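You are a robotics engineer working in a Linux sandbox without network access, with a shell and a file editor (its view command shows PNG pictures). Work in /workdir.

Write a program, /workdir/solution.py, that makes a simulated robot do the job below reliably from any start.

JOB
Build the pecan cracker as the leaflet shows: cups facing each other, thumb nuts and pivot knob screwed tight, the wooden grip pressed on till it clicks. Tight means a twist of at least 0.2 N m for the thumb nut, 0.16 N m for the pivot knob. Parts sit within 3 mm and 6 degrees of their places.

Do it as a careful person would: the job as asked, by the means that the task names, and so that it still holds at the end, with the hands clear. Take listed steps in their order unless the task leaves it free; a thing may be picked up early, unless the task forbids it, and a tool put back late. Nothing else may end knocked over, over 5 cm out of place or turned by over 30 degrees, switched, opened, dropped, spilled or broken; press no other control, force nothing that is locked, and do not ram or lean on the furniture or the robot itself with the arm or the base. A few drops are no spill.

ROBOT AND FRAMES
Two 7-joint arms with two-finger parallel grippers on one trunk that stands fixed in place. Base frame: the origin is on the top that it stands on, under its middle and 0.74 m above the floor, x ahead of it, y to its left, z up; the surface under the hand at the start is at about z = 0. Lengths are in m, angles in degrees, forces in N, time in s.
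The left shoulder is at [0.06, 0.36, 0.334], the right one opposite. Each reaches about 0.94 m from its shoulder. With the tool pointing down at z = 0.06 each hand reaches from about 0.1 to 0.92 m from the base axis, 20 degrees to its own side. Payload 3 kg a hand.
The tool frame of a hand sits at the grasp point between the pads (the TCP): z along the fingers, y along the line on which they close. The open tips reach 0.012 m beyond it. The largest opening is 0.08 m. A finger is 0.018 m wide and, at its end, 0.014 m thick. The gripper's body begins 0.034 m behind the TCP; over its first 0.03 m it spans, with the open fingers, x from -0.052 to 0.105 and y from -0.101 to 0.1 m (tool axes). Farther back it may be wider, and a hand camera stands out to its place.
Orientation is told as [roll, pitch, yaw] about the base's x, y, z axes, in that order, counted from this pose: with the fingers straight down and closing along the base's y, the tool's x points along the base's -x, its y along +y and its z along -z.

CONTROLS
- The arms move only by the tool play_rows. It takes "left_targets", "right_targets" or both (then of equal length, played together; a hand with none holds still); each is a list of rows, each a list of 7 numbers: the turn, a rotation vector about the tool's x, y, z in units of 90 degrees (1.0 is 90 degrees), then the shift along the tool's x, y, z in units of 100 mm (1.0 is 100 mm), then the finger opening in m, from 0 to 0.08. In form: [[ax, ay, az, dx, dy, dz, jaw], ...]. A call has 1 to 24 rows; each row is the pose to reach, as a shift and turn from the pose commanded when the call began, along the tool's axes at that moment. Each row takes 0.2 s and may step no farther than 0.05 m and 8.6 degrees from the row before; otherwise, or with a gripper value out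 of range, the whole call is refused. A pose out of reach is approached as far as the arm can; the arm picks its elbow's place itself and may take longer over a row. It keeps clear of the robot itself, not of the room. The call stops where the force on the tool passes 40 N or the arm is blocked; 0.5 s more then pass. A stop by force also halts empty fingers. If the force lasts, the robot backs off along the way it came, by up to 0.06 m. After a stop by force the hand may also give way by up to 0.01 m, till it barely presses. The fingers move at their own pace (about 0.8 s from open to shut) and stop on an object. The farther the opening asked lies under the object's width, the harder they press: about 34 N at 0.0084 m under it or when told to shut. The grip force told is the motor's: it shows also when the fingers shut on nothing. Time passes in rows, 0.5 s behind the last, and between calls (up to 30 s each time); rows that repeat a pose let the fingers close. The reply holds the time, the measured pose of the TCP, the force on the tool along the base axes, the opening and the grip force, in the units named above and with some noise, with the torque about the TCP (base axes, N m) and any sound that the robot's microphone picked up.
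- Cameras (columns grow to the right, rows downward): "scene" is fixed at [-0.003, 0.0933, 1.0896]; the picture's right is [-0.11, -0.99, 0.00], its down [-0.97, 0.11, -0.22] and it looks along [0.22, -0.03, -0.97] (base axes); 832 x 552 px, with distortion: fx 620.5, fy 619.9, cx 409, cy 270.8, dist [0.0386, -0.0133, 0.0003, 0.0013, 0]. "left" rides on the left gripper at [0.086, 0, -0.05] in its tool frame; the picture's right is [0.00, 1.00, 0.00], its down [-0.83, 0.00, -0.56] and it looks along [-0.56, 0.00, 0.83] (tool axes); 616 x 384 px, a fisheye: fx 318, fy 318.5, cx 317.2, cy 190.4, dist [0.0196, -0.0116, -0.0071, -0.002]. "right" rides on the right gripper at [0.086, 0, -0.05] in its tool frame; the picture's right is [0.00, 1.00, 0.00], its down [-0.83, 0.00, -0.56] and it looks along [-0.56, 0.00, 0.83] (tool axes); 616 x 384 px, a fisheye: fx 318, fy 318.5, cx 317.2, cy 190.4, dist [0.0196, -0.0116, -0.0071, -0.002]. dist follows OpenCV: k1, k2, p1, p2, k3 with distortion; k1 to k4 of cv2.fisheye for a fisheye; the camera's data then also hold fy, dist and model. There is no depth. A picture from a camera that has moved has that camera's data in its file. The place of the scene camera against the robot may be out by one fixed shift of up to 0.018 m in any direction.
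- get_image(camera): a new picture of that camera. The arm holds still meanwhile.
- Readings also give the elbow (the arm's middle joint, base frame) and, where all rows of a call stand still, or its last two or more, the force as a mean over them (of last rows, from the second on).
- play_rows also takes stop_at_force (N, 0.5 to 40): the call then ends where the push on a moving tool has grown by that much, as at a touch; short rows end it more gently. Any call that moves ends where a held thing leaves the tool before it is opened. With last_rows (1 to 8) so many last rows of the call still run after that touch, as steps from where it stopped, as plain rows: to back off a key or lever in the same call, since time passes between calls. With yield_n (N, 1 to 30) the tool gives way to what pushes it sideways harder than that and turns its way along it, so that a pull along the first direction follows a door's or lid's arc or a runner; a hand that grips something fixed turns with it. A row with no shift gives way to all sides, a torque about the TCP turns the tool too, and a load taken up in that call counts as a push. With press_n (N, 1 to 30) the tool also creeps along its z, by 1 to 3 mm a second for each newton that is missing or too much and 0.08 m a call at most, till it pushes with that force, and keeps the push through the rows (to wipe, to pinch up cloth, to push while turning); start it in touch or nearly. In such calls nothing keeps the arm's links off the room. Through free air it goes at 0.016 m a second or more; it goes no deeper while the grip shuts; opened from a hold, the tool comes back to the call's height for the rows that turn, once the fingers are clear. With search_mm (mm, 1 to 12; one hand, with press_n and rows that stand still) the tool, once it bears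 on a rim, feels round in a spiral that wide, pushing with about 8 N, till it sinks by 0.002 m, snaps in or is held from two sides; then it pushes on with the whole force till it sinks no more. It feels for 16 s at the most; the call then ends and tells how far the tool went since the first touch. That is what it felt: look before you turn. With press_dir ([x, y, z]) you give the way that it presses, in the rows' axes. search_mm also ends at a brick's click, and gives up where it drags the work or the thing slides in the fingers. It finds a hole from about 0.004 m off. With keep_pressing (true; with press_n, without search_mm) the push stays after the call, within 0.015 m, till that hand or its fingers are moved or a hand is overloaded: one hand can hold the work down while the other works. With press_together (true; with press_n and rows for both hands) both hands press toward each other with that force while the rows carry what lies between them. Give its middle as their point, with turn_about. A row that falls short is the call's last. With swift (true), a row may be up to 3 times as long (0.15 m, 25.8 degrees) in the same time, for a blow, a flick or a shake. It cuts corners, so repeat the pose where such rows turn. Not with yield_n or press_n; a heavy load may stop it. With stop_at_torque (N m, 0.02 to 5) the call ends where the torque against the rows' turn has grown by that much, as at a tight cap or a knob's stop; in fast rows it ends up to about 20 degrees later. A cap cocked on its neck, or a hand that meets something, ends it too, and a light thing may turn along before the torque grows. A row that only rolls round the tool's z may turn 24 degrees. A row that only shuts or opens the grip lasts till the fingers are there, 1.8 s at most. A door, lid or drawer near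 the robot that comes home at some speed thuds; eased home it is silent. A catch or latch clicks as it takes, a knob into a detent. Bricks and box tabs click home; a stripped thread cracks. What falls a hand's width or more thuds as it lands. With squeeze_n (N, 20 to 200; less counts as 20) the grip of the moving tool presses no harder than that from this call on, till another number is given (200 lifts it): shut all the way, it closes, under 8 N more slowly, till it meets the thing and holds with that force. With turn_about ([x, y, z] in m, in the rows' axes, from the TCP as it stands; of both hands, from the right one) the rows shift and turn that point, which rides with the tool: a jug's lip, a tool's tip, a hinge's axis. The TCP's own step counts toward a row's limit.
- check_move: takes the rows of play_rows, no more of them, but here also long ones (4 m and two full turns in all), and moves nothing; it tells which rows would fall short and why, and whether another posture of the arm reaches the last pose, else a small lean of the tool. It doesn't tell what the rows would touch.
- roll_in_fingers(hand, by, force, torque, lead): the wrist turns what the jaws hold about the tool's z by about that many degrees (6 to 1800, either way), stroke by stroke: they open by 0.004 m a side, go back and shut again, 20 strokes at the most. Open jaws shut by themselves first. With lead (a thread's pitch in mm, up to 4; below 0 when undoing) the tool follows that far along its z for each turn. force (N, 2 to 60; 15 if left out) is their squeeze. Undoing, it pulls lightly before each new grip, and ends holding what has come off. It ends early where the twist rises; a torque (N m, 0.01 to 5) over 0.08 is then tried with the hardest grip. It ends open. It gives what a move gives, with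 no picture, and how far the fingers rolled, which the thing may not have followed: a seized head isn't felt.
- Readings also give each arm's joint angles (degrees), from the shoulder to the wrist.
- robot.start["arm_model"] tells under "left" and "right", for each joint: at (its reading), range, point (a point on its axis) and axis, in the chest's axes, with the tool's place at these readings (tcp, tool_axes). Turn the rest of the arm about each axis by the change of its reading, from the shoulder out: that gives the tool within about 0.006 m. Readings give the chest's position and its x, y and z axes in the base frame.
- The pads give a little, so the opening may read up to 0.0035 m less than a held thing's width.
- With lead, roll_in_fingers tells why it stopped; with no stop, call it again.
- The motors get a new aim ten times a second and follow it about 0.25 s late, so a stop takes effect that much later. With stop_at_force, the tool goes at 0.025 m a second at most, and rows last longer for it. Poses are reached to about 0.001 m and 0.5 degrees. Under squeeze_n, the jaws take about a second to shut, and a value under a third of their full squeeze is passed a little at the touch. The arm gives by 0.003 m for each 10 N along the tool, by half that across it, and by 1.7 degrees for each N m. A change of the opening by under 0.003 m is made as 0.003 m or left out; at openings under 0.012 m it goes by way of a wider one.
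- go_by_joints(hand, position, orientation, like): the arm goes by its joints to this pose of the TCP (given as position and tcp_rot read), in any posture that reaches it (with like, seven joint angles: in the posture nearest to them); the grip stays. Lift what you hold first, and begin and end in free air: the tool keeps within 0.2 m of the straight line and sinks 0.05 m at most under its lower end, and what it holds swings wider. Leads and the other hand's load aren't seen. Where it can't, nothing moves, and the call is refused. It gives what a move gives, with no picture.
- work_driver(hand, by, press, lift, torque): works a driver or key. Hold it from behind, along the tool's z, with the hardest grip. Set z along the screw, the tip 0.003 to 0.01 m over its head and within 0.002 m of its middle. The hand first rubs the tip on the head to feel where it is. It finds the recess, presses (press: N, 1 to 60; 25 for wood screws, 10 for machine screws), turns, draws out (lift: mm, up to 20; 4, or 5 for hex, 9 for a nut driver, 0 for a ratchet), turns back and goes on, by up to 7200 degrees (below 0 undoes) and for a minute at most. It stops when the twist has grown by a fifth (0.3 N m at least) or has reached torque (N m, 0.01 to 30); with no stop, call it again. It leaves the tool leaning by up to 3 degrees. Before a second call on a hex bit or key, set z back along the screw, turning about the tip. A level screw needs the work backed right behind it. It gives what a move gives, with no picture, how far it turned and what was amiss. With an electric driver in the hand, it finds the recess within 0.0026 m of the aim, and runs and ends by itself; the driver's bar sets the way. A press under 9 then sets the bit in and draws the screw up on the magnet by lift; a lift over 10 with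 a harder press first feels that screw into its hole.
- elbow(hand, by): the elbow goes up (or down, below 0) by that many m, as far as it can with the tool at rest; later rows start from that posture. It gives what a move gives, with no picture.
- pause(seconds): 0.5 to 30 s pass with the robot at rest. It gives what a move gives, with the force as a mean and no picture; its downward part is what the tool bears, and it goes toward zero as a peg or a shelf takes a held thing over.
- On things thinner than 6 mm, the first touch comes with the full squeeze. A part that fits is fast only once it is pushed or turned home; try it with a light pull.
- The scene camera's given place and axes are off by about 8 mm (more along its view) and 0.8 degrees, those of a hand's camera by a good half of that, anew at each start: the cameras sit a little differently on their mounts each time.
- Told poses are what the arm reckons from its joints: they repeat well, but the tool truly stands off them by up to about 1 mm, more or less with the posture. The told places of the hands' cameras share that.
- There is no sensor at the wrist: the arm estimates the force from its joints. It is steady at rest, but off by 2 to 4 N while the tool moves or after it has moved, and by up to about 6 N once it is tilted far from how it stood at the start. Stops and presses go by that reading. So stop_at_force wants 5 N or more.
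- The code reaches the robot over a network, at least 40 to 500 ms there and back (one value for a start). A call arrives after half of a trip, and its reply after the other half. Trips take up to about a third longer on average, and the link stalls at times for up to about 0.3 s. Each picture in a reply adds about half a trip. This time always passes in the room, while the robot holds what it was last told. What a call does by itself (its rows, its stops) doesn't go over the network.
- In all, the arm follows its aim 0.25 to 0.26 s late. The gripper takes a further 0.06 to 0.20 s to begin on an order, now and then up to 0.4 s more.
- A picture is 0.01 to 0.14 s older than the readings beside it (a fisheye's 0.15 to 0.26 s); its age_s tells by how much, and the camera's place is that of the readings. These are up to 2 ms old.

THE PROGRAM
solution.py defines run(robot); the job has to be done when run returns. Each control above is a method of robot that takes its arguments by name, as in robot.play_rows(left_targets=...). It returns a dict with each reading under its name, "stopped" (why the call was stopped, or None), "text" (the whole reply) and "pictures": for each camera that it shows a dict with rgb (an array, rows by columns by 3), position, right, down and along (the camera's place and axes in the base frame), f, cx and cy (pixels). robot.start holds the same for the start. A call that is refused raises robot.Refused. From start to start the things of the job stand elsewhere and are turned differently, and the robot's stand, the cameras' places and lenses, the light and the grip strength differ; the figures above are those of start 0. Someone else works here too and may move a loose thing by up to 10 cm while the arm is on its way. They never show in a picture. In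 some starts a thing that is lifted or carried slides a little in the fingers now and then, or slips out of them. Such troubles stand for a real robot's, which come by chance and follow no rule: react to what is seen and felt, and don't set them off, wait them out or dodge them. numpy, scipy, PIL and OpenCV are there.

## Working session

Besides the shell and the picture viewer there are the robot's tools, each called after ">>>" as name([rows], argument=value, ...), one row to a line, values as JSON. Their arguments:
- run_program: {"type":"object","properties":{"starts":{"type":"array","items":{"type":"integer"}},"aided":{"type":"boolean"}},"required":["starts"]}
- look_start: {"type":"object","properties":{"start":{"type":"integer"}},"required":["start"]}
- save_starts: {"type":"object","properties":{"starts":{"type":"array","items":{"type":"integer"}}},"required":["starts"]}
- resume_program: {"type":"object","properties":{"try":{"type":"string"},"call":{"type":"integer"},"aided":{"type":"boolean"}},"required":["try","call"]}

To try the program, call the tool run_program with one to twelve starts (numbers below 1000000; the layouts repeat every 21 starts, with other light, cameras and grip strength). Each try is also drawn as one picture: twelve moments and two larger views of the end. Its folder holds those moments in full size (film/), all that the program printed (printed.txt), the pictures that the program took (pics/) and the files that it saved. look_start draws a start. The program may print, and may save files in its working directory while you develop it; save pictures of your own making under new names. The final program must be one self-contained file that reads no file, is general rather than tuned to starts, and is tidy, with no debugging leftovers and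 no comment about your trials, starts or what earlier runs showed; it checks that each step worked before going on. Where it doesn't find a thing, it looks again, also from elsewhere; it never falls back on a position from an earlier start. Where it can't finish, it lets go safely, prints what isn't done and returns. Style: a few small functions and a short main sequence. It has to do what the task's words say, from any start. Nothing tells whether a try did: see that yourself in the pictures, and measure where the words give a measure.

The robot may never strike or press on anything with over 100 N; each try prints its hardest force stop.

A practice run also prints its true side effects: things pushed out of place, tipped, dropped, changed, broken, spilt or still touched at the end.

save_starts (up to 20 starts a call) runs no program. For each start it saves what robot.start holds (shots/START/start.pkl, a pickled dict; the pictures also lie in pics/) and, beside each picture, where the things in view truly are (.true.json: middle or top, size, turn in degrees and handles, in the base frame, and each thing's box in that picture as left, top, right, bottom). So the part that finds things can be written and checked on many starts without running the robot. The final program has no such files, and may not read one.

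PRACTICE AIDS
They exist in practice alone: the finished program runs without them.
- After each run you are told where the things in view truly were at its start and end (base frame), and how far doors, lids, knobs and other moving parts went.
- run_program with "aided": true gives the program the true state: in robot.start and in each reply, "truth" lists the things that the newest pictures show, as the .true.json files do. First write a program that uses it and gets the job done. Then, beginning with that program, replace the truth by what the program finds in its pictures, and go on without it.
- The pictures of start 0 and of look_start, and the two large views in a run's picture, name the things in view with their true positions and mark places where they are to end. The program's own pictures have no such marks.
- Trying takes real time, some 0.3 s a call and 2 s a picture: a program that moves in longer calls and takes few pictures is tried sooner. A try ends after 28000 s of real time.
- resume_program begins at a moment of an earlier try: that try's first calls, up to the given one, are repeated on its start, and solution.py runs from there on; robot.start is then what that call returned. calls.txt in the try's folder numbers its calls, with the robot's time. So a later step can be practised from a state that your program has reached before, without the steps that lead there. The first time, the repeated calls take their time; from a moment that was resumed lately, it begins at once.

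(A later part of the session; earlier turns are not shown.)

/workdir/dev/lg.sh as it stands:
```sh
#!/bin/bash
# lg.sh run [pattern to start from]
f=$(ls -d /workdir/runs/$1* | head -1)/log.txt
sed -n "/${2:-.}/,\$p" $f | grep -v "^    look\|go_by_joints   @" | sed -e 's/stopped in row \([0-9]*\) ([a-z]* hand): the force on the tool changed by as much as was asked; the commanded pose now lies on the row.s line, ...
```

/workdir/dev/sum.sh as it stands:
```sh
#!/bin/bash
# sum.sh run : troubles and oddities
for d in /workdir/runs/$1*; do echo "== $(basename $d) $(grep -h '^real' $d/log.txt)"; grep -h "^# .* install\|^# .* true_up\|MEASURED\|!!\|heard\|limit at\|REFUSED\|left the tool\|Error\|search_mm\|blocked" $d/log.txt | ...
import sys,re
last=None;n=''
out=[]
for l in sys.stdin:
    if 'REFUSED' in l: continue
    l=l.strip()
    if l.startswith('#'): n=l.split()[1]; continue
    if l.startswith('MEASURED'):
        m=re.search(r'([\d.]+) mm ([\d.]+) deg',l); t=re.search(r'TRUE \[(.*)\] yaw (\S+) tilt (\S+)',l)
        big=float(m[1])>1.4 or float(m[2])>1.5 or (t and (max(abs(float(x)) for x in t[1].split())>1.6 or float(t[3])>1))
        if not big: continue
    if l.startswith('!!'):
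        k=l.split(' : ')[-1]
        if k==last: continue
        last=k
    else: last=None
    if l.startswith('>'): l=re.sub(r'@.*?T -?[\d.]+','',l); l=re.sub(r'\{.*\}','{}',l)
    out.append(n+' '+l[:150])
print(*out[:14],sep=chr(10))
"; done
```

```bash
cd /workdir; dev/sum.sh 023; cat tmp/t5.txt
```

```text
== 023_start1 real 896 s cpu 186 s
  70 MEASURED shell pan 1.5 mm 0.8 deg [ 1.3 -0.4 -0.8] [ -0.1  -0.3 179.3] | TRUE [-0.1 -1.2  0.5] yaw 179 tilt 0
  106 > 157 273s l play_rows 1x[-0.  0.  0.] {}  [43, 20, 2, 143, -3, 17, -38] the left tool went since the first touch: [-0.0008, -0.0006, -0.03] | stopped in row 1 (left hand
  166 REFUSED 168 go_by_joints it found no way there; nothing moved
  166 !! TROUBLE in pick ram : the hand does not reach there
  293 REFUSED 295 go_by_joints it found no way there; nothing moved
  293 !! TROUBLE in pick thumb nut : the hand does not reach there
  305 REFUSED 307 go_by_joints it found no way there; nothing moved
  305 !! TROUBLE in pick thumb nut : the hand does not reach there
  317 REFUSED 319 go_by_joints it found no way there; nothing moved
  317 !! TROUBLE in pick thumb nut : the hand does not reach there
  329 REFUSED 331 go_by_joints it found no way there; nothing moved
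  329 !! TROUBLE in pick thumb nut : the hand does not reach there
  341 REFUSED 343 go_by_joints it found no way there; nothing moved
  341 !! TROUBLE in pick thumb nut : the hand does not reach there
  353 REFUSED 355 go_by_joints it found no way there; nothing moved
  353 !! TROUBLE in pick thumb nut : the hand does not reach there
  366 REFUSED 368 go_by_joints it found no way there; nothing moved
  366 !! TROUBLE in pick thumb nut : the hand does not reach there
== 023_start10 real 713 s cpu 138 s
  222 REFUSED 222 go_by_joints it found no way there; nothing moved
  222 !! TROUBLE in pick thumb nut : the hand does not reach there
  238 REFUSED 240 go_by_joints it found no way there; nothing moved
  238 REFUSED 243 go_by_joints it found no way there; nothing moved
  238 !! TROUBLE in pick thumb nut : the hand does not reach there
  264 REFUSED 266 go_by_joints it found no way there; nothing moved
  264 REFUSED 269 go_by_joints it found no way there; nothing moved
  264 REFUSED 270 go_by_joints it found no way there; nothing moved
  264 REFUSED 271 go_by_joints it found no way there; nothing moved
  264 REFUSED 272 go_by_joints it found no way there; nothing moved
  264 !! TROUBLE in pick thumb nut : the hand does not reach there
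  279 REFUSED 281 go_by_joints it found no way there; nothing moved
  279 REFUSED 284 go_by_joints it found no way there; nothing moved
  279 REFUSED 285 go_by_joints it found no way there; nothing moved
  279 REFUSED 286 go_by_joints it found no way there; nothing moved
  279 REFUSED 287 go_by_joints it found no way there; nothing moved
  279 !! TROUBLE in pick thumb nut : the hand does not reach there
  308 REFUSED 310 go_by_joints it found no way there; nothing moved
  308 REFUSED 314 go_by_joints it found no way there; nothing moved
  308 REFUSED 315 go_by_joints it found no way there; nothing moved
  308 !! TROUBLE in pick thumb nut : there is no free way for the arm
== 023_start2 real 371 s cpu 46 s
  70 !! TROUBLE in pick shell pan : it is not where it was
  80 > 108 230s r play_rows 1x[0. 0. 0.] {}  [56, 28, 1, 129, -2, 23, 62] the right tool went since the first touch: [-0.001, 0.0002, -0.0042] | stopped in row 1 (right hand):
  80 MEASURED shell pan 2.4 mm 1.0 deg [-1.5  0.3 -1.8] [ 0.7 -0.6  0.1] | TRUE [-1.   0.1  0.5] yaw 0 tilt 0
  80 !! TROUBLE in install shell pan : it sits 2 mm and 1 degrees off
  80 MEASURED shell pan 2.3 mm 1.1 deg [-1.6  0.1 -1.6] [ 0.8 -0.7  0.2] | TRUE [-1.   0.1  0.5] yaw 0 tilt 0
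  125 !! TROUBLE in pick shell pan : the place is out of reach
  125 MEASURED shell pan 2.7 mm 1.2 deg [-2.1 -0.1 -1.7] [ 0.8 -0.8  0.3] | TRUE [-1.   0.1  0.5] yaw 0 tilt 0
  131 !! TROUBLE in pick shell pan : the place is out of reach
  137 MEASURED shell pan 1.8 mm 1.2 deg [-1.1  0.  -1.3] [ 0.9 -0.8  0.1] | TRUE [-1.   0.1  0.5] yaw 0 tilt 0
  143 !! TROUBLE in pick shell pan : the place is out of reach
  143 MEASURED shell pan 1.6 mm 1.3 deg [-1.1 -0.1 -1.1] [ 0.9 -0.9  0. ] | TRUE [-1.   0.1  0.5] yaw 0 tilt 0
  149 !! TROUBLE in pick shell pan : the place is out of reach
== 023_start3 real 673 s cpu 95 s
  101 MEASURED anvil 0.6 mm 0.4 deg [ 0.   0.7 -0. ] [ 0.2 -0.2 -0.3] | TRUE [0.2 1.8 0. ] yaw -1 tilt 0
  165 REFUSED 165 go_by_joints it found no way there; nothing moved
  165 !! TROUBLE in let_go left : the hand does not reach there
  223 REFUSED 229 go_by_joints it found no way there; nothing moved
  223 REFUSED 230 go_by_joints it found no way there; nothing moved
  223 REFUSED 231 go_by_joints it found no way there; nothing moved
  223 REFUSED 232 go_by_joints it found no way there; nothing moved
  223 REFUSED 233 go_by_joints it found no way there; nothing moved
  223 REFUSED 234 go_by_joints it found no way there; nothing moved
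  223 REFUSED 235 go_by_joints it found no way there; nothing moved
  223 REFUSED 236 go_by_joints it found no way there; nothing moved
  223 REFUSED 237 go_by_joints it found no way there; nothing moved
  223 REFUSED 238 go_by_joints it found no way there; nothing moved
  223 REFUSED 239 go_by_joints it found no way there; nothing moved
  223 REFUSED 240 go_by_joints it found no way there; nothing moved
  223 REFUSED 241 go_by_joints it found no way there; nothing moved
  223 REFUSED 242 go_by_joints it found no way there; nothing moved
  223 REFUSED 243 go_by_joints it found no way there; nothing moved
  223 REFUSED 244 go_by_joints it found no way there; nothing moved
  223 REFUSED 245 go_by_joints it found no way there; nothing moved
  223 REFUSED 246 go_by_joints it found no way there; nothing moved
  223 REFUSED 247 go_by_joints it found no way there; nothing moved
  223 REFUSED 248 go_by_joints it found no way there; nothing moved
  223 REFUSED 249 go_by_joints it found no way there; nothing moved
  223 REFUSED 250 go_by_joints it found no way there; nothing moved
  223 REFUSED 251 go_by_joints it found no way there; nothing moved
  223 REFUSED 252 go_by_joints it found no way there; nothing moved
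  223 !! TROUBLE in seek thumb nut : it is nowhere to be seen
  223 REFUSED 253 go_by_joints it found no way there; nothing moved
  223 REFUSED 254 go_by_joints it found no way there; nothing moved
  223 REFUSED 255 go_by_joints it found no way there; nothing moved
  223 REFUSED 256 go_by_joints it found no way there; nothing moved
  223 REFUSED 257 go_by_joints it found no way there; nothing moved
  223 REFUSED 258 go_by_joints it found no way there; nothing moved
  223 REFUSED 259 go_by_joints it found no way there; nothing moved
  223 REFUSED 260 go_by_joints it found no way there; nothing moved
  223 REFUSED 261 go_by_joints it found no way there; nothing moved
  223 REFUSED 262 go_by_joints it found no way there; nothing moved
  223 REFUSED 263 go_by_joints it found no way there; nothing moved
  223 REFUSED 264 go_by_joints it found no way there; nothing moved
  223 REFUSED 265 go_by_joints it found no way there; nothing moved
  223 REFUSED 266 go_by_joints it found no way there; nothing moved
  223 REFUSED 267 go_by_joints it found no way there; nothing moved
  223 REFUSED 268 go_by_joints it found no way there; nothing moved
  223 REFUSED 269 go_by_joints it found no way there; nothing moved
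  223 REFUSED 270 go_by_joints it found no way there; nothing moved
  223 REFUSED 271 go_by_joints it found no way there; nothing moved
  223 REFUSED 272 go_by_joints it found no way there; nothing moved
  223 REFUSED 273 go_by_joints it found no way there; nothing moved
  223 REFUSED 274 go_by_joints it found no way there; nothing moved
  223 REFUSED 275 go_by_joints it found no way there; nothing moved
  223 REFUSED 276 go_by_joints it found no way there; nothing moved
  223 !! TROUBLE in seek thumb nut : it is nowhere to be seen
  223 REFUSED 277 go_by_joints it found no way there; nothing moved
  223 REFUSED 278 go_by_joints it found no way there; nothing moved
  223 REFUSED 279 go_by_joints it found no way there; nothing moved
  223 REFUSED 280 go_by_joints it found no way there; nothing moved
  223 REFUSED 281 go_by_joints it found no way there; nothing moved
  223 REFUSED 282 go_by_joints it found no way there; nothing moved
  223 REFUSED 283 go_by_joints it found no way there; nothing moved
  223 REFUSED 284 go_by_joints it found no way there; nothing moved
  223 REFUSED 285 go_by_joints it found no way there; nothing moved
  223 REFUSED 286 go_by_joints it found no way there; nothing moved
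  223 REFUSED 287 go_by_joints it found no way there; nothing moved
  223 REFUSED 288 go_by_joints it found no way there; nothing moved
  223 REFUSED 289 go_by_joints it found no way there; nothing moved
  223 REFUSED 290 go_by_joints it found no way there; nothing moved
  223 REFUSED 291 go_by_joints it found no way there; nothing moved
  223 REFUSED 292 go_by_joints it found no way there; nothing moved
  223 REFUSED 293 go_by_joints it found no way there; nothing moved
  223 REFUSED 294 go_by_joints it found no way there; nothing moved
  223 REFUSED 295 go_by_joints it found no way there; nothing moved
  223 REFUSED 296 go_by_joints it found no way there; nothing moved
  223 REFUSED 297 go_by_joints it found no way there; nothing moved
  223 REFUSED 298 go_by_joints it found no way there; nothing moved
  223 REFUSED 299 go_by_joints it found no way there; nothing moved
  223 REFUSED 300 go_by_joints it found no way there; nothing moved
  223 !! TROUBLE in seek thumb nut : it is nowhere to be seen
  223 REFUSED 301 go_by_joints it found no way there; nothing moved
  223 REFUSED 302 go_by_joints it found no way there; nothing moved
  223 REFUSED 303 go_by_joints it found no way there; nothing moved
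  223 REFUSED 304 go_by_joints it found no way there; nothing moved
  223 REFUSED 305 go_by_joints it found no way there; nothing moved
  223 REFUSED 306 go_by_joints it found no way there; nothing moved
  223 REFUSED 307 go_by_joints it found no way there; nothing moved
  223 REFUSED 308 go_by_joints it found no way there; nothing moved
  223 REFUSED 309 go_by_joints it found no way there; nothing moved
  223 REFUSED 310 go_by_joints it found no way there; nothing moved
  223 REFUSED 311 go_by_joints it found no way there; nothing moved
  223 REFUSED 312 go_by_joints it found no way there; nothing moved
  223 REFUSED 313 go_by_joints it found no way there; nothing moved
  223 REFUSED 314 go_by_joints it found no way there; nothing moved
  223 REFUSED 315 go_by_joints it found no way there; nothing moved
  223 REFUSED 316 go_by_joints it found no way there; nothing moved
  223 REFUSED 317 go_by_joints it found no way there; nothing moved
  223 REFUSED 318 go_by_joints it found no way there; nothing moved
  223 REFUSED 319 go_by_joints it found no way there; nothing moved
  223 REFUSED 320 go_by_joints it found no way there; nothing moved
  223 REFUSED 321 go_by_joints it found no way there; nothing moved
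  223 REFUSED 322 go_by_joints it found no way there; nothing moved
  223 REFUSED 323 go_by_joints it found no way there; nothing moved
  223 REFUSED 324 go_by_joints it found no way there; nothing moved
  223 !! TROUBLE in seek thumb nut : it is nowhere to be seen
  223 REFUSED 325 go_by_joints it found no way there; nothing moved
  223 REFUSED 326 go_by_joints it found no way there; nothing moved
  223 REFUSED 327 go_by_joints it found no way there; nothing moved
  223 REFUSED 328 go_by_joints it found no way there; nothing moved
  223 REFUSED 329 go_by_joints it found no way there; nothing moved
  223 REFUSED 330 go_by_joints it found no way there; nothing moved
  223 REFUSED 331 go_by_joints it found no way there; nothing moved
  223 REFUSED 332 go_by_joints it found no way there; nothing moved
  223 REFUSED 333 go_by_joints it found no way there; nothing moved
  223 REFUSED 334 go_by_joints it found no way there; nothing moved
  223 REFUSED 335 go_by_joints it found no way there; nothing moved
  223 REFUSED 336 go_by_joints it found no way there; nothing moved
  223 REFUSED 337 go_by_joints it found no way there; nothing moved
  223 REFUSED 338 go_by_joints it found no way there; nothing moved
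  223 REFUSED 339 go_by_joints it found no way there; nothing moved
  223 REFUSED 340 go_by_joints it found no way there; nothing moved
  223 REFUSED 341 go_by_joints it found no way there; nothing moved
  223 REFUSED 342 go_by_joints it found no way there; nothing moved
  223 REFUSED 343 go_by_joints it found no way there; nothing moved
  223 REFUSED 344 go_by_joints it found no way there; nothing moved
  223 REFUSED 345 go_by_joints it found no way there; nothing moved
  223 REFUSED 346 go_by_joints it found no way there; nothing moved
  223 REFUSED 347 go_by_joints it found no way there; nothing moved
  223 REFUSED 348 go_by_joints it found no way there; nothing moved
  223 !! TROUBLE in seek thumb nut : it is nowhere to be seen
  223 REFUSED 349 go_by_joints it found no way there; nothing moved
  223 REFUSED 350 go_by_joints it found no way there; nothing moved
  223 REFUSED 351 go_by_joints it found no way there; nothing moved
  223 REFUSED 352 go_by_joints it found no way there; nothing moved
  223 REFUSED 353 go_by_joints it found no way there; nothing moved
  223 REFUSED 354 go_by_joints it found no way there; nothing moved
  223 REFUSED 355 go_by_joints it found no way there; nothing moved
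  223 REFUSED 356 go_by_joints it found no way there; nothing moved
  223 REFUSED 357 go_by_joints it found no way there; nothing moved
  223 REFUSED 358 go_by_joints it found no way there; nothing moved
  223 REFUSED 359 go_by_joints it found no way there; nothing moved
  223 REFUSED 360 go_by_joints it found no way there; nothing moved
  223 REFUSED 361 go_by_joints it found no way there; nothing moved
  223 REFUSED 362 go_by_joints it found no way there; nothing moved
  223 REFUSED 363 go_by_joints it found no way there; nothing moved
  223 REFUSED 364 go_by_joints it found no way there; nothing moved
  223 REFUSED 365 go_by_joints it found no way there; nothing moved
  223 REFUSED 366 go_by_joints it found no way there; nothing moved
  223 REFUSED 367 go_by_joints it found no way there; nothing moved
  223 REFUSED 368 go_by_joints it found no way there; nothing moved
  223 REFUSED 369 go_by_joints it found no way there; nothing moved
  223 REFUSED 370 go_by_joints it found no way there; nothing moved
  223 REFUSED 371 go_by_joints it found no way there; nothing moved
  223 REFUSED 372 go_by_joints it found no way there; nothing moved
  223 !! TROUBLE in seek thumb nut : it is nowhere to be seen
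  223 REFUSED 373 go_by_joints it found no way there; nothing moved
== 023_start5 real 1042 s cpu 150 s
  70 > 98 196s r play_rows 1x[ 0.  0. -0.] {}  [62, 27, -2, 131, -4, 20, 63] the right tool went since the first touch: [-0.0039, -0.0017, -0.0001]
  70 > 100 214s r play_rows 1x[ 0. -0.  0.] {}  [62, 28, -2, 130, -4, 21, 63] the right tool went since the first touch: [0.0012, 0.0001, -0.0002]
  70 > 102 221s r play_rows 1x[0. 0. 0.] {}  [62, 27, -2, 130, -4, 20, 62] the right tool went since the first touch: [-0.0006, -0.0002, 0.0001] | stopped in row 1 (right hand
  70 !! TROUBLE in insert right : it does not go in
  115 MEASURED shell pan 1.6 mm 0.5 deg [-0.4 -1.  -1.1] [0.4 0.1 0.3] | TRUE [ 0.1 -1.   0.5] yaw 0 tilt 0
  293 > 344 654s l play_rows 13x[0 0 0] {}  [17, 5, 17, 162, -11, 14, -210] stopped in row 4 (left hand): the force on the tool passed its limit at 43 N (the readings are from 
  293 !! TROUBLE in screw left : it does not get tight
  293 !! TROUBLE in measure thumb nut : the base is not where it was
  293 !! TROUBLE in seek thumb nut : it is nowhere to be seen
== 023_start8 real 1854 s cpu 142 s
  158 !! TROUBLE in pick ram : it is not where it was
  173 > 225 439s l play_rows 1x[-0.  0.  0.] {}  [62, 38, 2, 108, -2, 34, -27] the left tool went since the first touch: [-0.0017, -0.001, -0.0184] | stopped in row 1 (left han
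  173 MEASURED ram 2.6 mm 0.9 deg [2.6 0.2 0.4] [-0.2 -0.1 -0.9] | TRUE [2.9 0.3 0.3] yaw -1 tilt 0
  173 !! TROUBLE in install ram : it sits 3 mm and 1 degrees off
  173 MEASURED ram 2.5 mm 0.9 deg [2.4 0.3 0.3] [-0.1 -0.1 -0.9] | TRUE [2.9 0.3 0.3] yaw -1 tilt 0
  464 > 494 990s l play_rows 13x[0 0 0] {}  [16, 43, 49, 116, -48, 46, -210] left hand out of reach, approached as far as the arm can: row 4 (row 4: joint 7 at its end (1 is at
  464 > 496 994s l play_rows 4x[0 0 0]   [22, 38, 42, 118, -39, 42, -147] stopped in row 4 (left hand): the force on the tool passed its limit at 46 N (the readings are from af
  464 !! TROUBLE in screw left : the hand met something
  464 MEASURED thumb nut 5.6 mm 0.9 deg [ 0.1 -0.1  5.6] [ 0.9  0.1 -0.5] | TRUE [-0.4  0.2  6.3] yaw 72 tilt 0
  504 > 518 1034s l play_rows 9x[0 0 0] {}  [15, 46, 51, 114, -53, 49, -210] left hand out of reach, approached as far as the arm can: row 8 (row 8: joint 7 at its end (1 is at
  814 !! TROUBLE in measure lever : the base is not where it was
0  ANVI[r1.0>0.8] RAM[r0.8>1.5] PLAT[r1.3>3.7] LEVE[l2.2>0.5] GRIP[l5.7>1.0] GUAR[r2.1>3.2] 111s
1  ANVI[r1.9>6.4] anvi:r4.6 RAM[r0.9>1.0] PLAT[l0.7>1.9] NUT[r0.9>4.0] NUT[r2.8>21.7] !!nut:the place is out of reach!! LEVE[l2.0>0.2] GUAR[l2.2>3.9] 181s
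2  NUT[r1.7>2.4] LEVE[l1.2>1.1] KNOB[l1.6>2.4] GUAR[l1.7>2.2] 69s
3  PLAT[l2.3>5.1] NUT[r1.4>2.3] NUT[l3.2>3.2] LEVE[r1.7>1.9] 79s
4  PLAT[l1.4>2.6] SPAC[r2.6>6.4] LEVE[r1.0>20.4] !!leve:the place is out of reach!! 99s
5  ANVI[l1.9>1.7] PLAT[r1.1>2.0] NUT[r1.3>6.4] LEVE[l5.8>1.3] knob:l4.1 89s
6  !!pan:there is no free way for the arm!! RAM[r0.7>1.9] LINK[r2.0>3.8] 103s
7  !!plat:there is no free way for the arm!! NUT[r1.8>4.3] !!nut:there is no free way for the arm!! LINK[r2.0>2.6] 95s
8  ANVI[r0.4>0.3] RAM[l0.7>1.6] LEVE[l2.4>3.4] KNOB[l2.3>7.3] LINK[r2.3>20.7] !!link:the place is out of reach!! GRIP[l2.9>7.5] grip:r4.2 113s
9  RAM[r1.4>1.5] PLAT[l2.7>3.0] SPAC[r1.7>2.0] LINK[r2.3>4.6] GRIP[l0.4>1.4] 83s
10  ANVI[r1.3>1.7] NUT[r2.0>2.8] LINK[r3.2>1.0] GRIP[l0.4>0.5] GUAR[l2.4>20.8] !!guar:the place is out of reach!! 103s
11  pan:r4.1 ANVI[r1.1>20.9] !!anvi:the place is out of reach!! NUT[r1.7>2.3] NUT[r1.0>2.9] 84s
12  PAN[r2.1>22.4] !!pan:the place is out of reach!! RAM[r2.7>3.9] spac:l4.0 LEVE[l2.0>0.6] 48s
13  plat:l4.1 NUT[r3.0>2.3] NUT[r0.8>2.7] LINK[l4.4>0.6] GRIP[l2.6>3.2] GUAR[r1.8>3.0] 126s
14  PLAT[l1.2>2.0] NUT[l3.5>7.9] !!spac:there is no free way for the arm!! LEVE[r1.4>0.4] KNOB[r1.7>5.5] GRIP[r2.9>2.0] 145s
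15  PAN[r2.0>7.2] PLAT[l2.5>4.6] !!nut:the place is out of reach!! grip:l4.0 guar:r4.1 47s
16  PAN[l0.4>3.2] ANVI[l0.9>20.2] !!anvi:the place is out of reach!! RAM[l3.6>2.1] PLAT[r0.7>3.1] NUT[l1.8>20.7] !!nut:the place is out of reach!! KNOB[l1.0>2.6] !!grip:the place is out of reach!! GUAR[l3.0>20.8] !!guar:the place is out of reach!! 183s
17  !!anvi:unseen!! RAM[l1.5>7.3] PLAT[l1.7>3.6] LEVE[l0.7>1.3] !!link:unseen!! 46s
```

```bash
cd /workdir && sed -i 's/for l in sys.stdin:/out=[]\nfor l in sys.stdin:\n    if "'"'"'REFUSED'"'"'" in l: continue/; s/    print(. .,n,l\[:170\])/    out.append(n+" "+l[:150])\nprint(*out[:14],sep=chr(10))/' dev/sum.sh && sed -i "s/\"'REFUSED'\"/'REFUSED'/; s/n+\" \"+l/n+' '+l/" dev/sum.sh; dev/sum.sh 023_start2 | head -3; W=330 N=12 dev/lg.sh 023_start8 '> 489' | grep -v " fit \| merit"; echo; W=330 N=14 dev/lg.sh 023_start8 '> 51[4-7]' | grep -v " fit \| merit"; grep -m3 -n "hardest at 108" runs/023_start8/log.txt | cut -c1-100; grep -n "108 N" runs/023_start8/calls.txt | head -2
```

```text
== 023_start2 real 371 s cpu 46 s
70 !! TROUBLE in pick shell pan : it is not where it was
80 > 108 230s r play_rows 1x[0. 0. 0.] {}  [56, 28, 1, 129, -2, 23, 62] the right tool went since the first touch: [-0.001, 0.0002, -0.0042] | stopped in
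 > 489 982s l 1x[0.9 0. 1.8] sf @ [ 309.9 -174.1 94.2] [0.0, -0.3, 118.5] w24.8 F [-1.2, 0.1, 0.6] T 0.19 
 > 490 983s l 1x[-0.6 -0.2 -0.4] sf @ [ 310.1 -173.1 95.2] [0.1, -0.3, 118.5] w24.8 F [-1.5, 0.3, 0.0] T 0.15 
 > 491 984s l 1x[0.1 0.4 0.6] sf @ [ 309.2 -172.9 94.7] [0.4, -0.7, 119.0] w24.8 F [-1.1, -0.9, 0.7] T 0.18 
 > 492 985s l 1x[ 0.8 -0.3 0.1] sf @ [ 310.1 -174.2 94.6] [0.1, -0.3, 118.5] w24.8 F [-0.8, 0.6, -0.8] T 0.06 
# 492 insert left
 > 493 987s l 15x[ 0.1 -0. 14.3] sf @ [ 309.6 -174. 90.7] [0.1, -0.3, 118.5] w24.8 F [0.2, 0.5, -0.1] T 0.1 [60, 28, 4, 118, -4, 34, -174] TOUCH
# 493 screw left
 > 494 990s l 13x[0 0 0] {'press_n': 4} @ [ 321.7 -157.6 78.5] [1.4, -2.0, 56.1] w0.0 F [1.1, 2.5, -0.5] T 0.14 [16, 43, 49, 116, -48, 46, -210] left hand out of reach, approached as far as the arm can: row 4 (row 4: joint 7 at its end (1 is at the shoulder); short by 0.0 m and 12.0 degrees) | stopped in row 5 (left hand): the f
 > 495 992s l 1x[-0. -0. 0.] @ [ 319.9 -157.2 79. ] [1.4, -2.1, 56.1] w32.1 F [-1.2, -1.3, -0.2] T -0.03 
 > 496 994s l 4x[0 0 0] @ [ 310.9 -151.1 78.6] [-0.8, -2.5, 123.2] w32.1 F [-1.8, 1.6, -1.0] T 0.15 [22, 38, 42, 118, -39, 42, -147] stopped in row 4 (left hand): the force on the tool passed its limit at 46 N (the readings are from after the stop); the commanded pose is now the measured one
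 > 497 996s l 3x[18. 13.8 -3.6] {'stop_at_force': 15} @ [ 309.7 -151.4 78.7] [-0.8, -2.8, 124.5] w32.1 F [-3.4, -1.0, -1.2] T -0.05 [22, 38, 42, 118, -39, 42, -146] TOUCH
!! TROUBLE in screw left : the hand met something

 > 514 1027s l 1x[-0. 0. 0.] @ [ 310.6 -177. 87.7] [0.3, 1.1, -151.7] w24.6 F [-0.5, -1.8, -1.2] T -0.02 
# 516 centre left
 > 517 1030s l 1x[ 0.4 -0.2 0. ] sf @ [ 310.6 -177. 87.7] [0.4, 1.1, -151.8] w24.6 F [-1.7, -2.3, -1.2] T -0.04 
# 517 screw left
 > 518 1034s l 9x[0 0 0] {'press_n': 4} @ [ 316.5 -166.3 78.4] [0.4, -3.4, 52.0] w24.3 F [-1.7, 4.2, -0.4] T 0.01 [15, 46, 51, 114, -53, 49, -210] left hand out of reach, approached as far as the arm can: row 8 (row 8: joint 7 at its end (1 is at the shoulder); short by 0.0 m and 4.0 degrees) | stopped in row 9 (left hand): the 
 > 519 1036s l 1x[-0. 0. 0.] @ [ 316.5 -166.4 78.4] [0.4, -3.3, 51.7] w32.4 F [-1.3, -0.7, -0.5] T 0.04 
 > 520 1039s l 12x[0 0 0] @ [ 313.1 -172.4 80.5] [2.7, 0.2, -41.4] w33.2 F [-5.2, -5.7, -0.4] T -0.16 
 > 521 1040s l 1x[-1.2 -4.5 -0.7] {'stop_at_force': 15} @ [ 314.2 -173.7 80.7] [0.2, 0.3, -41.8] w32.4 F [-1.6, 0.0, 0.5] T 0.04 
 > 522 1041s l 1x[ 0.5 -4.3 -0.3] {'stop_at_force': 15} @ [ 311. -176.4 80.2] [-0.1, 0.1, -41.9] w32.4 F [0.3, -0.8, 0.0] T -0.06 
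 > 523 1042s l 1x[ 0. -0. 0.] @ [ 311. -176.3 80.4] [-0.2, 0.1, -42.0] w24.6 F [0.0, -0.6, 0.3] T -0.07 
 > 524 1047s l 14x[0 0 0] @ [ 310.6 -174.3 79.8] [0.1, -0.3, 42.6] w24.6 F [-6.2, 7.7, -0.6] T -0.02 [-2, 82, 80, 112, -86, 78, -209] left hand out of reach, approached as far as the arm can: row 13 (row 13: joint 7 at its end (1 is at the shoulder); short by 0.0 m and 4.0 degrees)
 > 525 1050s l 1x[0. 0. 0.] @ [ 310.6 -174.3 79.7] [0.1, -0.3, 42.3] w31.6 F [-1.4, 0.9, -0.5] T -0.05 
 > 526 1053s l 12x[0 0 0] @ [ 310.9 -176.5 80.2] [0.2, -0.1, -40.5] w31.6 F [-2.3, 0.6, -1.9] T 0.11 
```

```bash
cd /workdir && wc -l src/*.py && cat src/a_geometry.py src/b_parts.py
```

```text
  171 src/a_geometry.py
  106 src/b_parts.py
  270 src/c_vision.py
  207 src/d_arms.py
  164 src/e_room.py
  106 src/f_find.py
  106 src/g_handle.py
  118 src/h_pick.py
  154 src/i_fit.py
   67 src/j_main.py
 1469 total
"""Builds the pecan cracker.

The hand cameras are calibrated on the cracker's base, and the parts are found by fitting their solid models to
the pictures. Each part is then fetched by whichever arm reaches it, fitted in the leaflet's order and checked.
Models are written in mm; poses are 4 x 4 matrices in m.
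"""
import copy
import itertools
from dataclasses import dataclass, field, replace

import cv2
import numpy as np
from scipy.spatial.distance import cdist
from scipy.spatial.transform import Rotation

MM = 1e-3
inv, norm = np.linalg.inv, np.linalg.norm


class Trouble(Exception):
    """A step did not work out; it may be tried again."""


# ---------------------------------------------------------------- geometry

def pose(point=(0, 0, 0), axes=np.eye(3)):
    T = np.eye(4)
    T[:3, :3], T[:3, 3] = axes, point
    return T


def shift(x=0, y=0, z=0):
    return pose(np.array([x, y, z]) * MM)


def turn(axes, degrees):
    return pose(axes=Rotation.from_euler(axes, degrees, degrees=True).as_matrix())


def nudge(v):
    """The pose of a small shift (m) and rotation vector (rad)."""
    return pose(v[:3], Rotation.from_rotvec(v[3:6]).as_matrix())


def apply(T, points):
    return np.asarray(points) @ T[:3, :3].T + T[:3, 3]


def unit(v):
    return v / (norm(v, axis=-1, keepdims=True) + 1e-12)


def angle(T):
    return np.degrees(Rotation.from_matrix(T[:3, :3]).magnitude())


def heading(T):
    return np.degrees(np.arctan2(T[1, 0] - T[0, 1], T[0, 0] + T[1, 1]))


DOWN = turn('y', 180)


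def hand_pose(point, yaw=0, tilt=0):
    """A tool pose with the fingers down; a positive tilt leans the hand away from its camera."""
    return pose(point) @ turn('z', yaw) @ turn('y', tilt) @ DOWN


def circle(x, y, d):
    a = np.radians(np.arange(0, 360, 15))
    return np.c_[x + d / 2 * np.cos(a), y + d / 2 * np.sin(a)]


def rectangle(x, y, w, h, r=0):
    corners = np.array([(1, 1), (-1, 1), (-1, -1), (1, -1)])[:, None] * (w / 2 - r, h / 2 - r)
    a = np.radians(np.arange(4)[:, None] * 90 + np.linspace(0, 90, 5 if r else 1))
    return (corners + r * np.stack([np.cos(a), np.sin(a)], -1)).reshape(-1, 2) + (x, y)


def level(outline, z):
    return np.c_[outline, np.full(len(outline), z)] * MM


def box(x, y, w, h, z0, z1, r=0):
    """A solid is a stack of rings of corner points."""
    return np.stack([level(rectangle(x, y, w, h, r), z) for z in (z0, z1)])


def lathe(x, y, *profile):
    return np.stack([level(circle(x, y, d), z) for z, d in profile])


def rod(x, y, d, z0, z1):
    return lathe(x, y, (z0, d), (z1, d))


def pin(x, y, d, z0, z1, chamfer, tip):
    return lathe(x, y, (z0, d), (z1 - chamfer, d), (z1, tip))


def face_normals(solid):
    """Outward normals by band and side, with the end faces as the first and the last band."""
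    sides = unit(np.cross(np.roll(solid[:-1], -1, 1) - solid[:-1], solid[1:] - solid[:-1]))
    ends = [unit(np.cross(ring - ring[0], np.roll(ring, -1, 0) - ring[0]).sum(0)) for ring in solid[[0, -1]]]
    return np.concatenate([-ends[0] + 0 * sides[:1], sides, ends[1] + 0 * sides[:1]])


class Model:
    """Convex solids and the rims of their holes, with points sampled along all edges."""

    def __init__(self, solids, rims=(), spacing=2 * MM):
        self.solids, self.rims, self.planes = solids, rims, []
        edges = []
        for number, solid in enumerate(solids):
            n = face_normals(solid)
            normals = np.vstack([n[0, :1], n[1:-1].reshape(-1, 3), n[-1, :1]])
            self.planes.append((normals, (solid.reshape(-1, 3) @ normals.T).max(0)))
            edges += [(solid, np.roll(solid, -1, 1), n[:-1], n[1:], number),
                      (solid[:-1], solid[1:], np.roll(n[1:-1], 1, 1), n[1:-1], number)]
        for rim, normal in rims:
            n = 0 * rim + normal
            edges.append((rim, np.roll(rim, -1, 0), n, n, -1))
        a, b, n1, n2 = (np.concatenate([e[k].reshape(-1, 3) for e in edges]) for k in range(4))
        owner = np.concatenate([np.full(e[0].size // 3, e[4]) for e in edges])
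        length = norm(b - a, axis=1)
        count = np.maximum(1, np.round(length / spacing)).astype(int)
        i = np.repeat(np.arange(len(a)), count)
        along = np.concatenate([(np.arange(k) + 0.5) / k for k in count])
        self.points, self.tangents = a[i] + (b - a)[i] * along[:, None], unit(b - a)[i]
        self.n1, self.n2, self.owner, self.length = n1[i], n2[i], owner[i], (length / count)[i]
        self.sharp = ((self.n1 * self.n2).sum(1) < 0.6) | (self.owner < 0)
        self.middle = (self.points.min(0) + self.points.max(0)) / 2
        # Edges on which a solid stands are blurred by shadows and mirror images, so they count less.
        outward = unit(self.n1 + self.n2)
        foot = (np.minimum(self.n1[:, 2], self.n2[:, 2]) < -0.99) & (self.owner >= 0)
        self.trust = np.where(foot, 0.2, 1)
        self.probes = self.points + 0.3 * MM * outward * np.where(foot[:, None], (1, 1, -1), 1)

    def hides(self, points, eye, owner=-1):
        """Which of the points lie in a solid, or behind one as seen from the eye."""
        hidden = np.zeros(len(points), bool)
        for number, (normals, offsets) in enumerate(self.planes):
            here, there = points @ normals.T - offsets, eye @ normals.T - offsets
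            t = here / (here - there + 1e-12)
            enter = np.where(here > 0, np.where(there < 0, t, 2), 0).max(1)
            leave = np.where((here <= 0) & (there > 0), t, 1).min(1)
            hidden |= (enter < leave) & (owner != number)
        return hidden

    def visible(self, eye):
        """The indices of the points on outlines and sharp edges that the eye sees."""
        front1, front2 = (((eye - self.points) * n).sum(1) > 0 for n in (self.n1, self.n2))
        i = np.flatnonzero((front1 != front2) | (front1 & self.sharp))
        return i[~self.hides(self.probes[i], eye, self.owner[i])]


def skin(solids, spacing):
    """Points spread over the solids' surfaces."""
    quads = []
    for solid in solids:
        closed = np.concatenate([0 * solid[:1] + solid[0].mean(0), solid, 0 * solid[:1] + solid[-1].mean(0)])
        turned = np.roll(closed, -1, 1)
        quads += list(np.stack([closed[:-1], turned[:-1], closed[1:], turned[1:]], 2).reshape(-1, 4, 3))
    points = []
    for a, b, c, d in quads:
        u, v = (np.linspace(0, 1, 2 + int(max(norm(e), norm(f)) / spacing))
                for e, f in ((b - a, d - c), (c - a, d - b)))
        u, v = u[:, None, None], v[None, :, None]
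        points.append(((a + (b - a) * u) * (1 - v) + (c + (d - c) * u) * v).reshape(-1, 3))
    points = np.vstack(points)
    return points[np.unique(np.round(points / (0.7 * spacing)), axis=0, return_index=True)[1]]
# ---------------------------------------------------------------- the kit

UP = np.array([0, 0, 1.0])
ONE_WAY = [np.eye(4)]
TWO_WAYS = [turn('z', a) for a in (0, 180)]
ANY_WAY = [turn('z', a) for a in range(0, 360, 15)]


@dataclass(eq=False)
class Thing:
    name: str
    model: Model
    colour: str                     # of its first solids, one word each
    turns: list                     # the turns about its z that leave it alike
    seat: np.ndarray = None         # its place on the base
    entry: float = 0                # how far over its seat it meets its guide, mm
    pinch: tuple = None             # x, y, z of the finger tips as it lies, when it is taken to be fitted, mm
    yaws: tuple = (0,)              # the hand's yaws that suit the pinch
    width: float = 0                # between the jaws, mm
    pitch: float = 0                # of its thread, mm
    clicks: bool = False            # whether it is pressed on
    guide: str = None               # the part that it goes on, where that has play
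    needs: tuple = ()               # the parts that have to stand right for it
    lying: np.ndarray = field(default_factory=lambda: np.eye(4))
    pose: np.ndarray = None
    fitted: bool = False

    def lies_on_side(self):
        return self.lying[2, 2] < 0.9

    def middle(self):
        return apply(self.pose, self.model.middle)

    def error(self, T, target):
        """How far one pose is from another, in mm and degrees, leaving out turns that make no difference."""
        off = inv(target) @ T
        distance = norm(apply(off, self.model.middle) - self.model.middle) / MM
        if self.turns is ANY_WAY:
            return distance, np.degrees(np.arccos(np.clip(off[2, 2], -1, 1)))
        return distance, min(angle(off @ other) for other in self.turns)

    def is_near(self, T, target, mm, degrees):
        return all(np.less(self.error(T, target), (mm, degrees)))


def holes(z, d, *places):
    return [(level(circle(x, y, d), z), UP) for x, y in places]


def ring(d, height, hole, boss=0):
    return Model([rod(0, 0, d, boss, height)] + [rod(0, 0, 12, 0, boss)] * (boss > 0), holes(height, hole, (0, 0)))


def cup(x0, x1, z):
    return apply(shift(z=z) @ turn('y', 90), rod(0, 0, 17.7, x0, x1))


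def base_model():
    solids = [box(0, 0, 300, 160, 0, 19), box(0, 0, 279.6, 139.7, 19, 27), box(18.3, 0, 52.5, 19, 27, 38.6),
              pin(-104.1, 0, 6, 27, 68.5, 1.9, 4.1), rod(110, 42, 12, 27, 57), pin(110, 42, 7.6, 57, 66.8, 1.9, 6),
              box(110, -60, 38.8, 11.7, 27, 47)]
    for s in (-1, 1):
        solids += [box(12.9, s * 24.75, 29.6, 30.1, 27, 57.3), pin(12.9, s * 28, 6, 57.3, 76, 1.9, 4.1),
                   box(-106.2, s * 23.25, 35.2, 4.5, 27, 31.6), box(-54.1, s * 48.6, 35.4, 4.6, 27, 31.6),
                   box(-81.6, s * 37, 2.3, 11.4, 27, 31.6), box(-26.6, s * 37, 2.3, 11.4, 27, 31.6),
                   box(110 + s * 22.1, -60, 5.4, 11.7, 27, 54.8)]
    return Model(solids, spacing=3 * MM)


def leaflet_model():
    sheet = apply(shift(y=-96) @ turn('x', 55), box(0, 161, 420, 322, -2, 0))
    return Model([sheet], spacing=8 * MM)


def kit():
    """The parts in the leaflet's order."""
    pan = Model([np.stack([level(rectangle(0, 0, 47, 87, 5), 0), level(rectangle(0, 0, 50, 90, 5.5), 11)])],
                [(level(rectangle(0, 0, 46.8, 86.6, 4), 11), UP)])
    anvil = Model([box(0, 0, 40, 40, 0, 32, 3.2), cup(20, 30, 20.6)], holes(32, 7.9, (0, 0)))
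    ram = Model([box(0, 0, 89, 17.7, 0, 18), cup(-54.7, -44.5, 9), pin(34.8, 0, 8, 18, 34.2, 3.2, 3.9)])
    keeper = Model([box(0, 0, 30, 80, 0, 8, 3)], holes(8, 7.8, (0, -28), (0, 28)))
    lever = Model([rod(0, 0, 32, 0, 10), box(0, -86, 15.7, 148, 0, 10)]
                  + [pin(0, y, 8, 10, 26, 3.3, 3.8) for y in (-42, -150)], holes(10, 12.8, (0, 0)))
    link = Model([box(0, 0, 75, 20, 0, 8, 5)], holes(8, 9.5, (-27.5, 0), (27.5, 0)))
    grip = Model([lathe(0, 0, (6, 17.7), (15, 23.8), (23.6, 28), (33, 25.7), (39, 17.2)), rod(0, 0, 17.8, 0, 7)],
                 [(level(circle(0, 0, 9), 0), -UP)])
    guard = Model([box(0, 0, 41, 81, 40.5, 42.5), rod(0, 0, 13.7, 42.5, 56.7)]
                  + [box(0, y, 41, 2, 0, 40.5) for y in (-39.5, 39.5)])
    nuts = [Thing('thumb nut', ring(25.6, 14, 6.4, 4), 'brass', ANY_WAY, seat, entry, (0, 0, 3), (0,), 26, 1)
            for seat, entry in ((shift(-104.1, 0, 59), 9.5), (shift(12.9, 28, 65.7), 10.3),
                                (shift(12.9, -28, 65.7), 10.3))]
    return [
        Thing('shell pan', pan, 'steel', TWO_WAYS, shift(-54.1, 0, 27), 5, (0, 18, 6.5), (90, -90), 50),
        Thing('anvil', anvil, 'red brass', ONE_WAY, shift(-104.1, 0, 27), 41.5, (0, 0, 14), (0, 180), 40),
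        Thing('ram', ram, 'steel brass', ONE_WAY, shift(20.2, 0, 38.6), 19, (20, 0, 4), (0, 180), 18),
        Thing('keeper plate', keeper, 'black', TWO_WAYS, shift(12.9, 0, 57.7), 19, (0, 0, 2), (90,), 30),
        *nuts,
        Thing('spacer', ring(28, 20, 12.9), 'white', ANY_WAY, shift(110, 42, 27), 40, (0, 0, 9), (0,), 28),
        Thing('lever', lever, 'red', ONE_WAY, shift(110, 42, 47), 20, (0, -66, 2), (90, -90), 16),
        Thing('pivot knob', ring(33.6, 15, 8.5, 4), 'black', ANY_WAY, shift(110, 42, 57), 9.8, (0, 0, 3), (0,), 34, 1.25),
        Thing('toggle link', link, 'steel', TWO_WAYS, shift(82.5, 0, 57), 16, (0, 0, 2), (0,), 20,
              needs=('ram', 'lever')),
        Thing('grip', grip, 'brown', ANY_WAY, shift(110, -108, 57), 18, (4, 0, 3), (0,), 28, clicks=True, guide='lever',
              needs=('lever',), lying=shift(z=14) @ turn('y', 90) @ shift(z=-20)),
        Thing('shell guard', guard, 'orange', TWO_WAYS, shift(-54.1, 0, 28.5), 10, (0, 0, 45), (0, 45, 90, 135), 14,
              guide='shell pan')]
```

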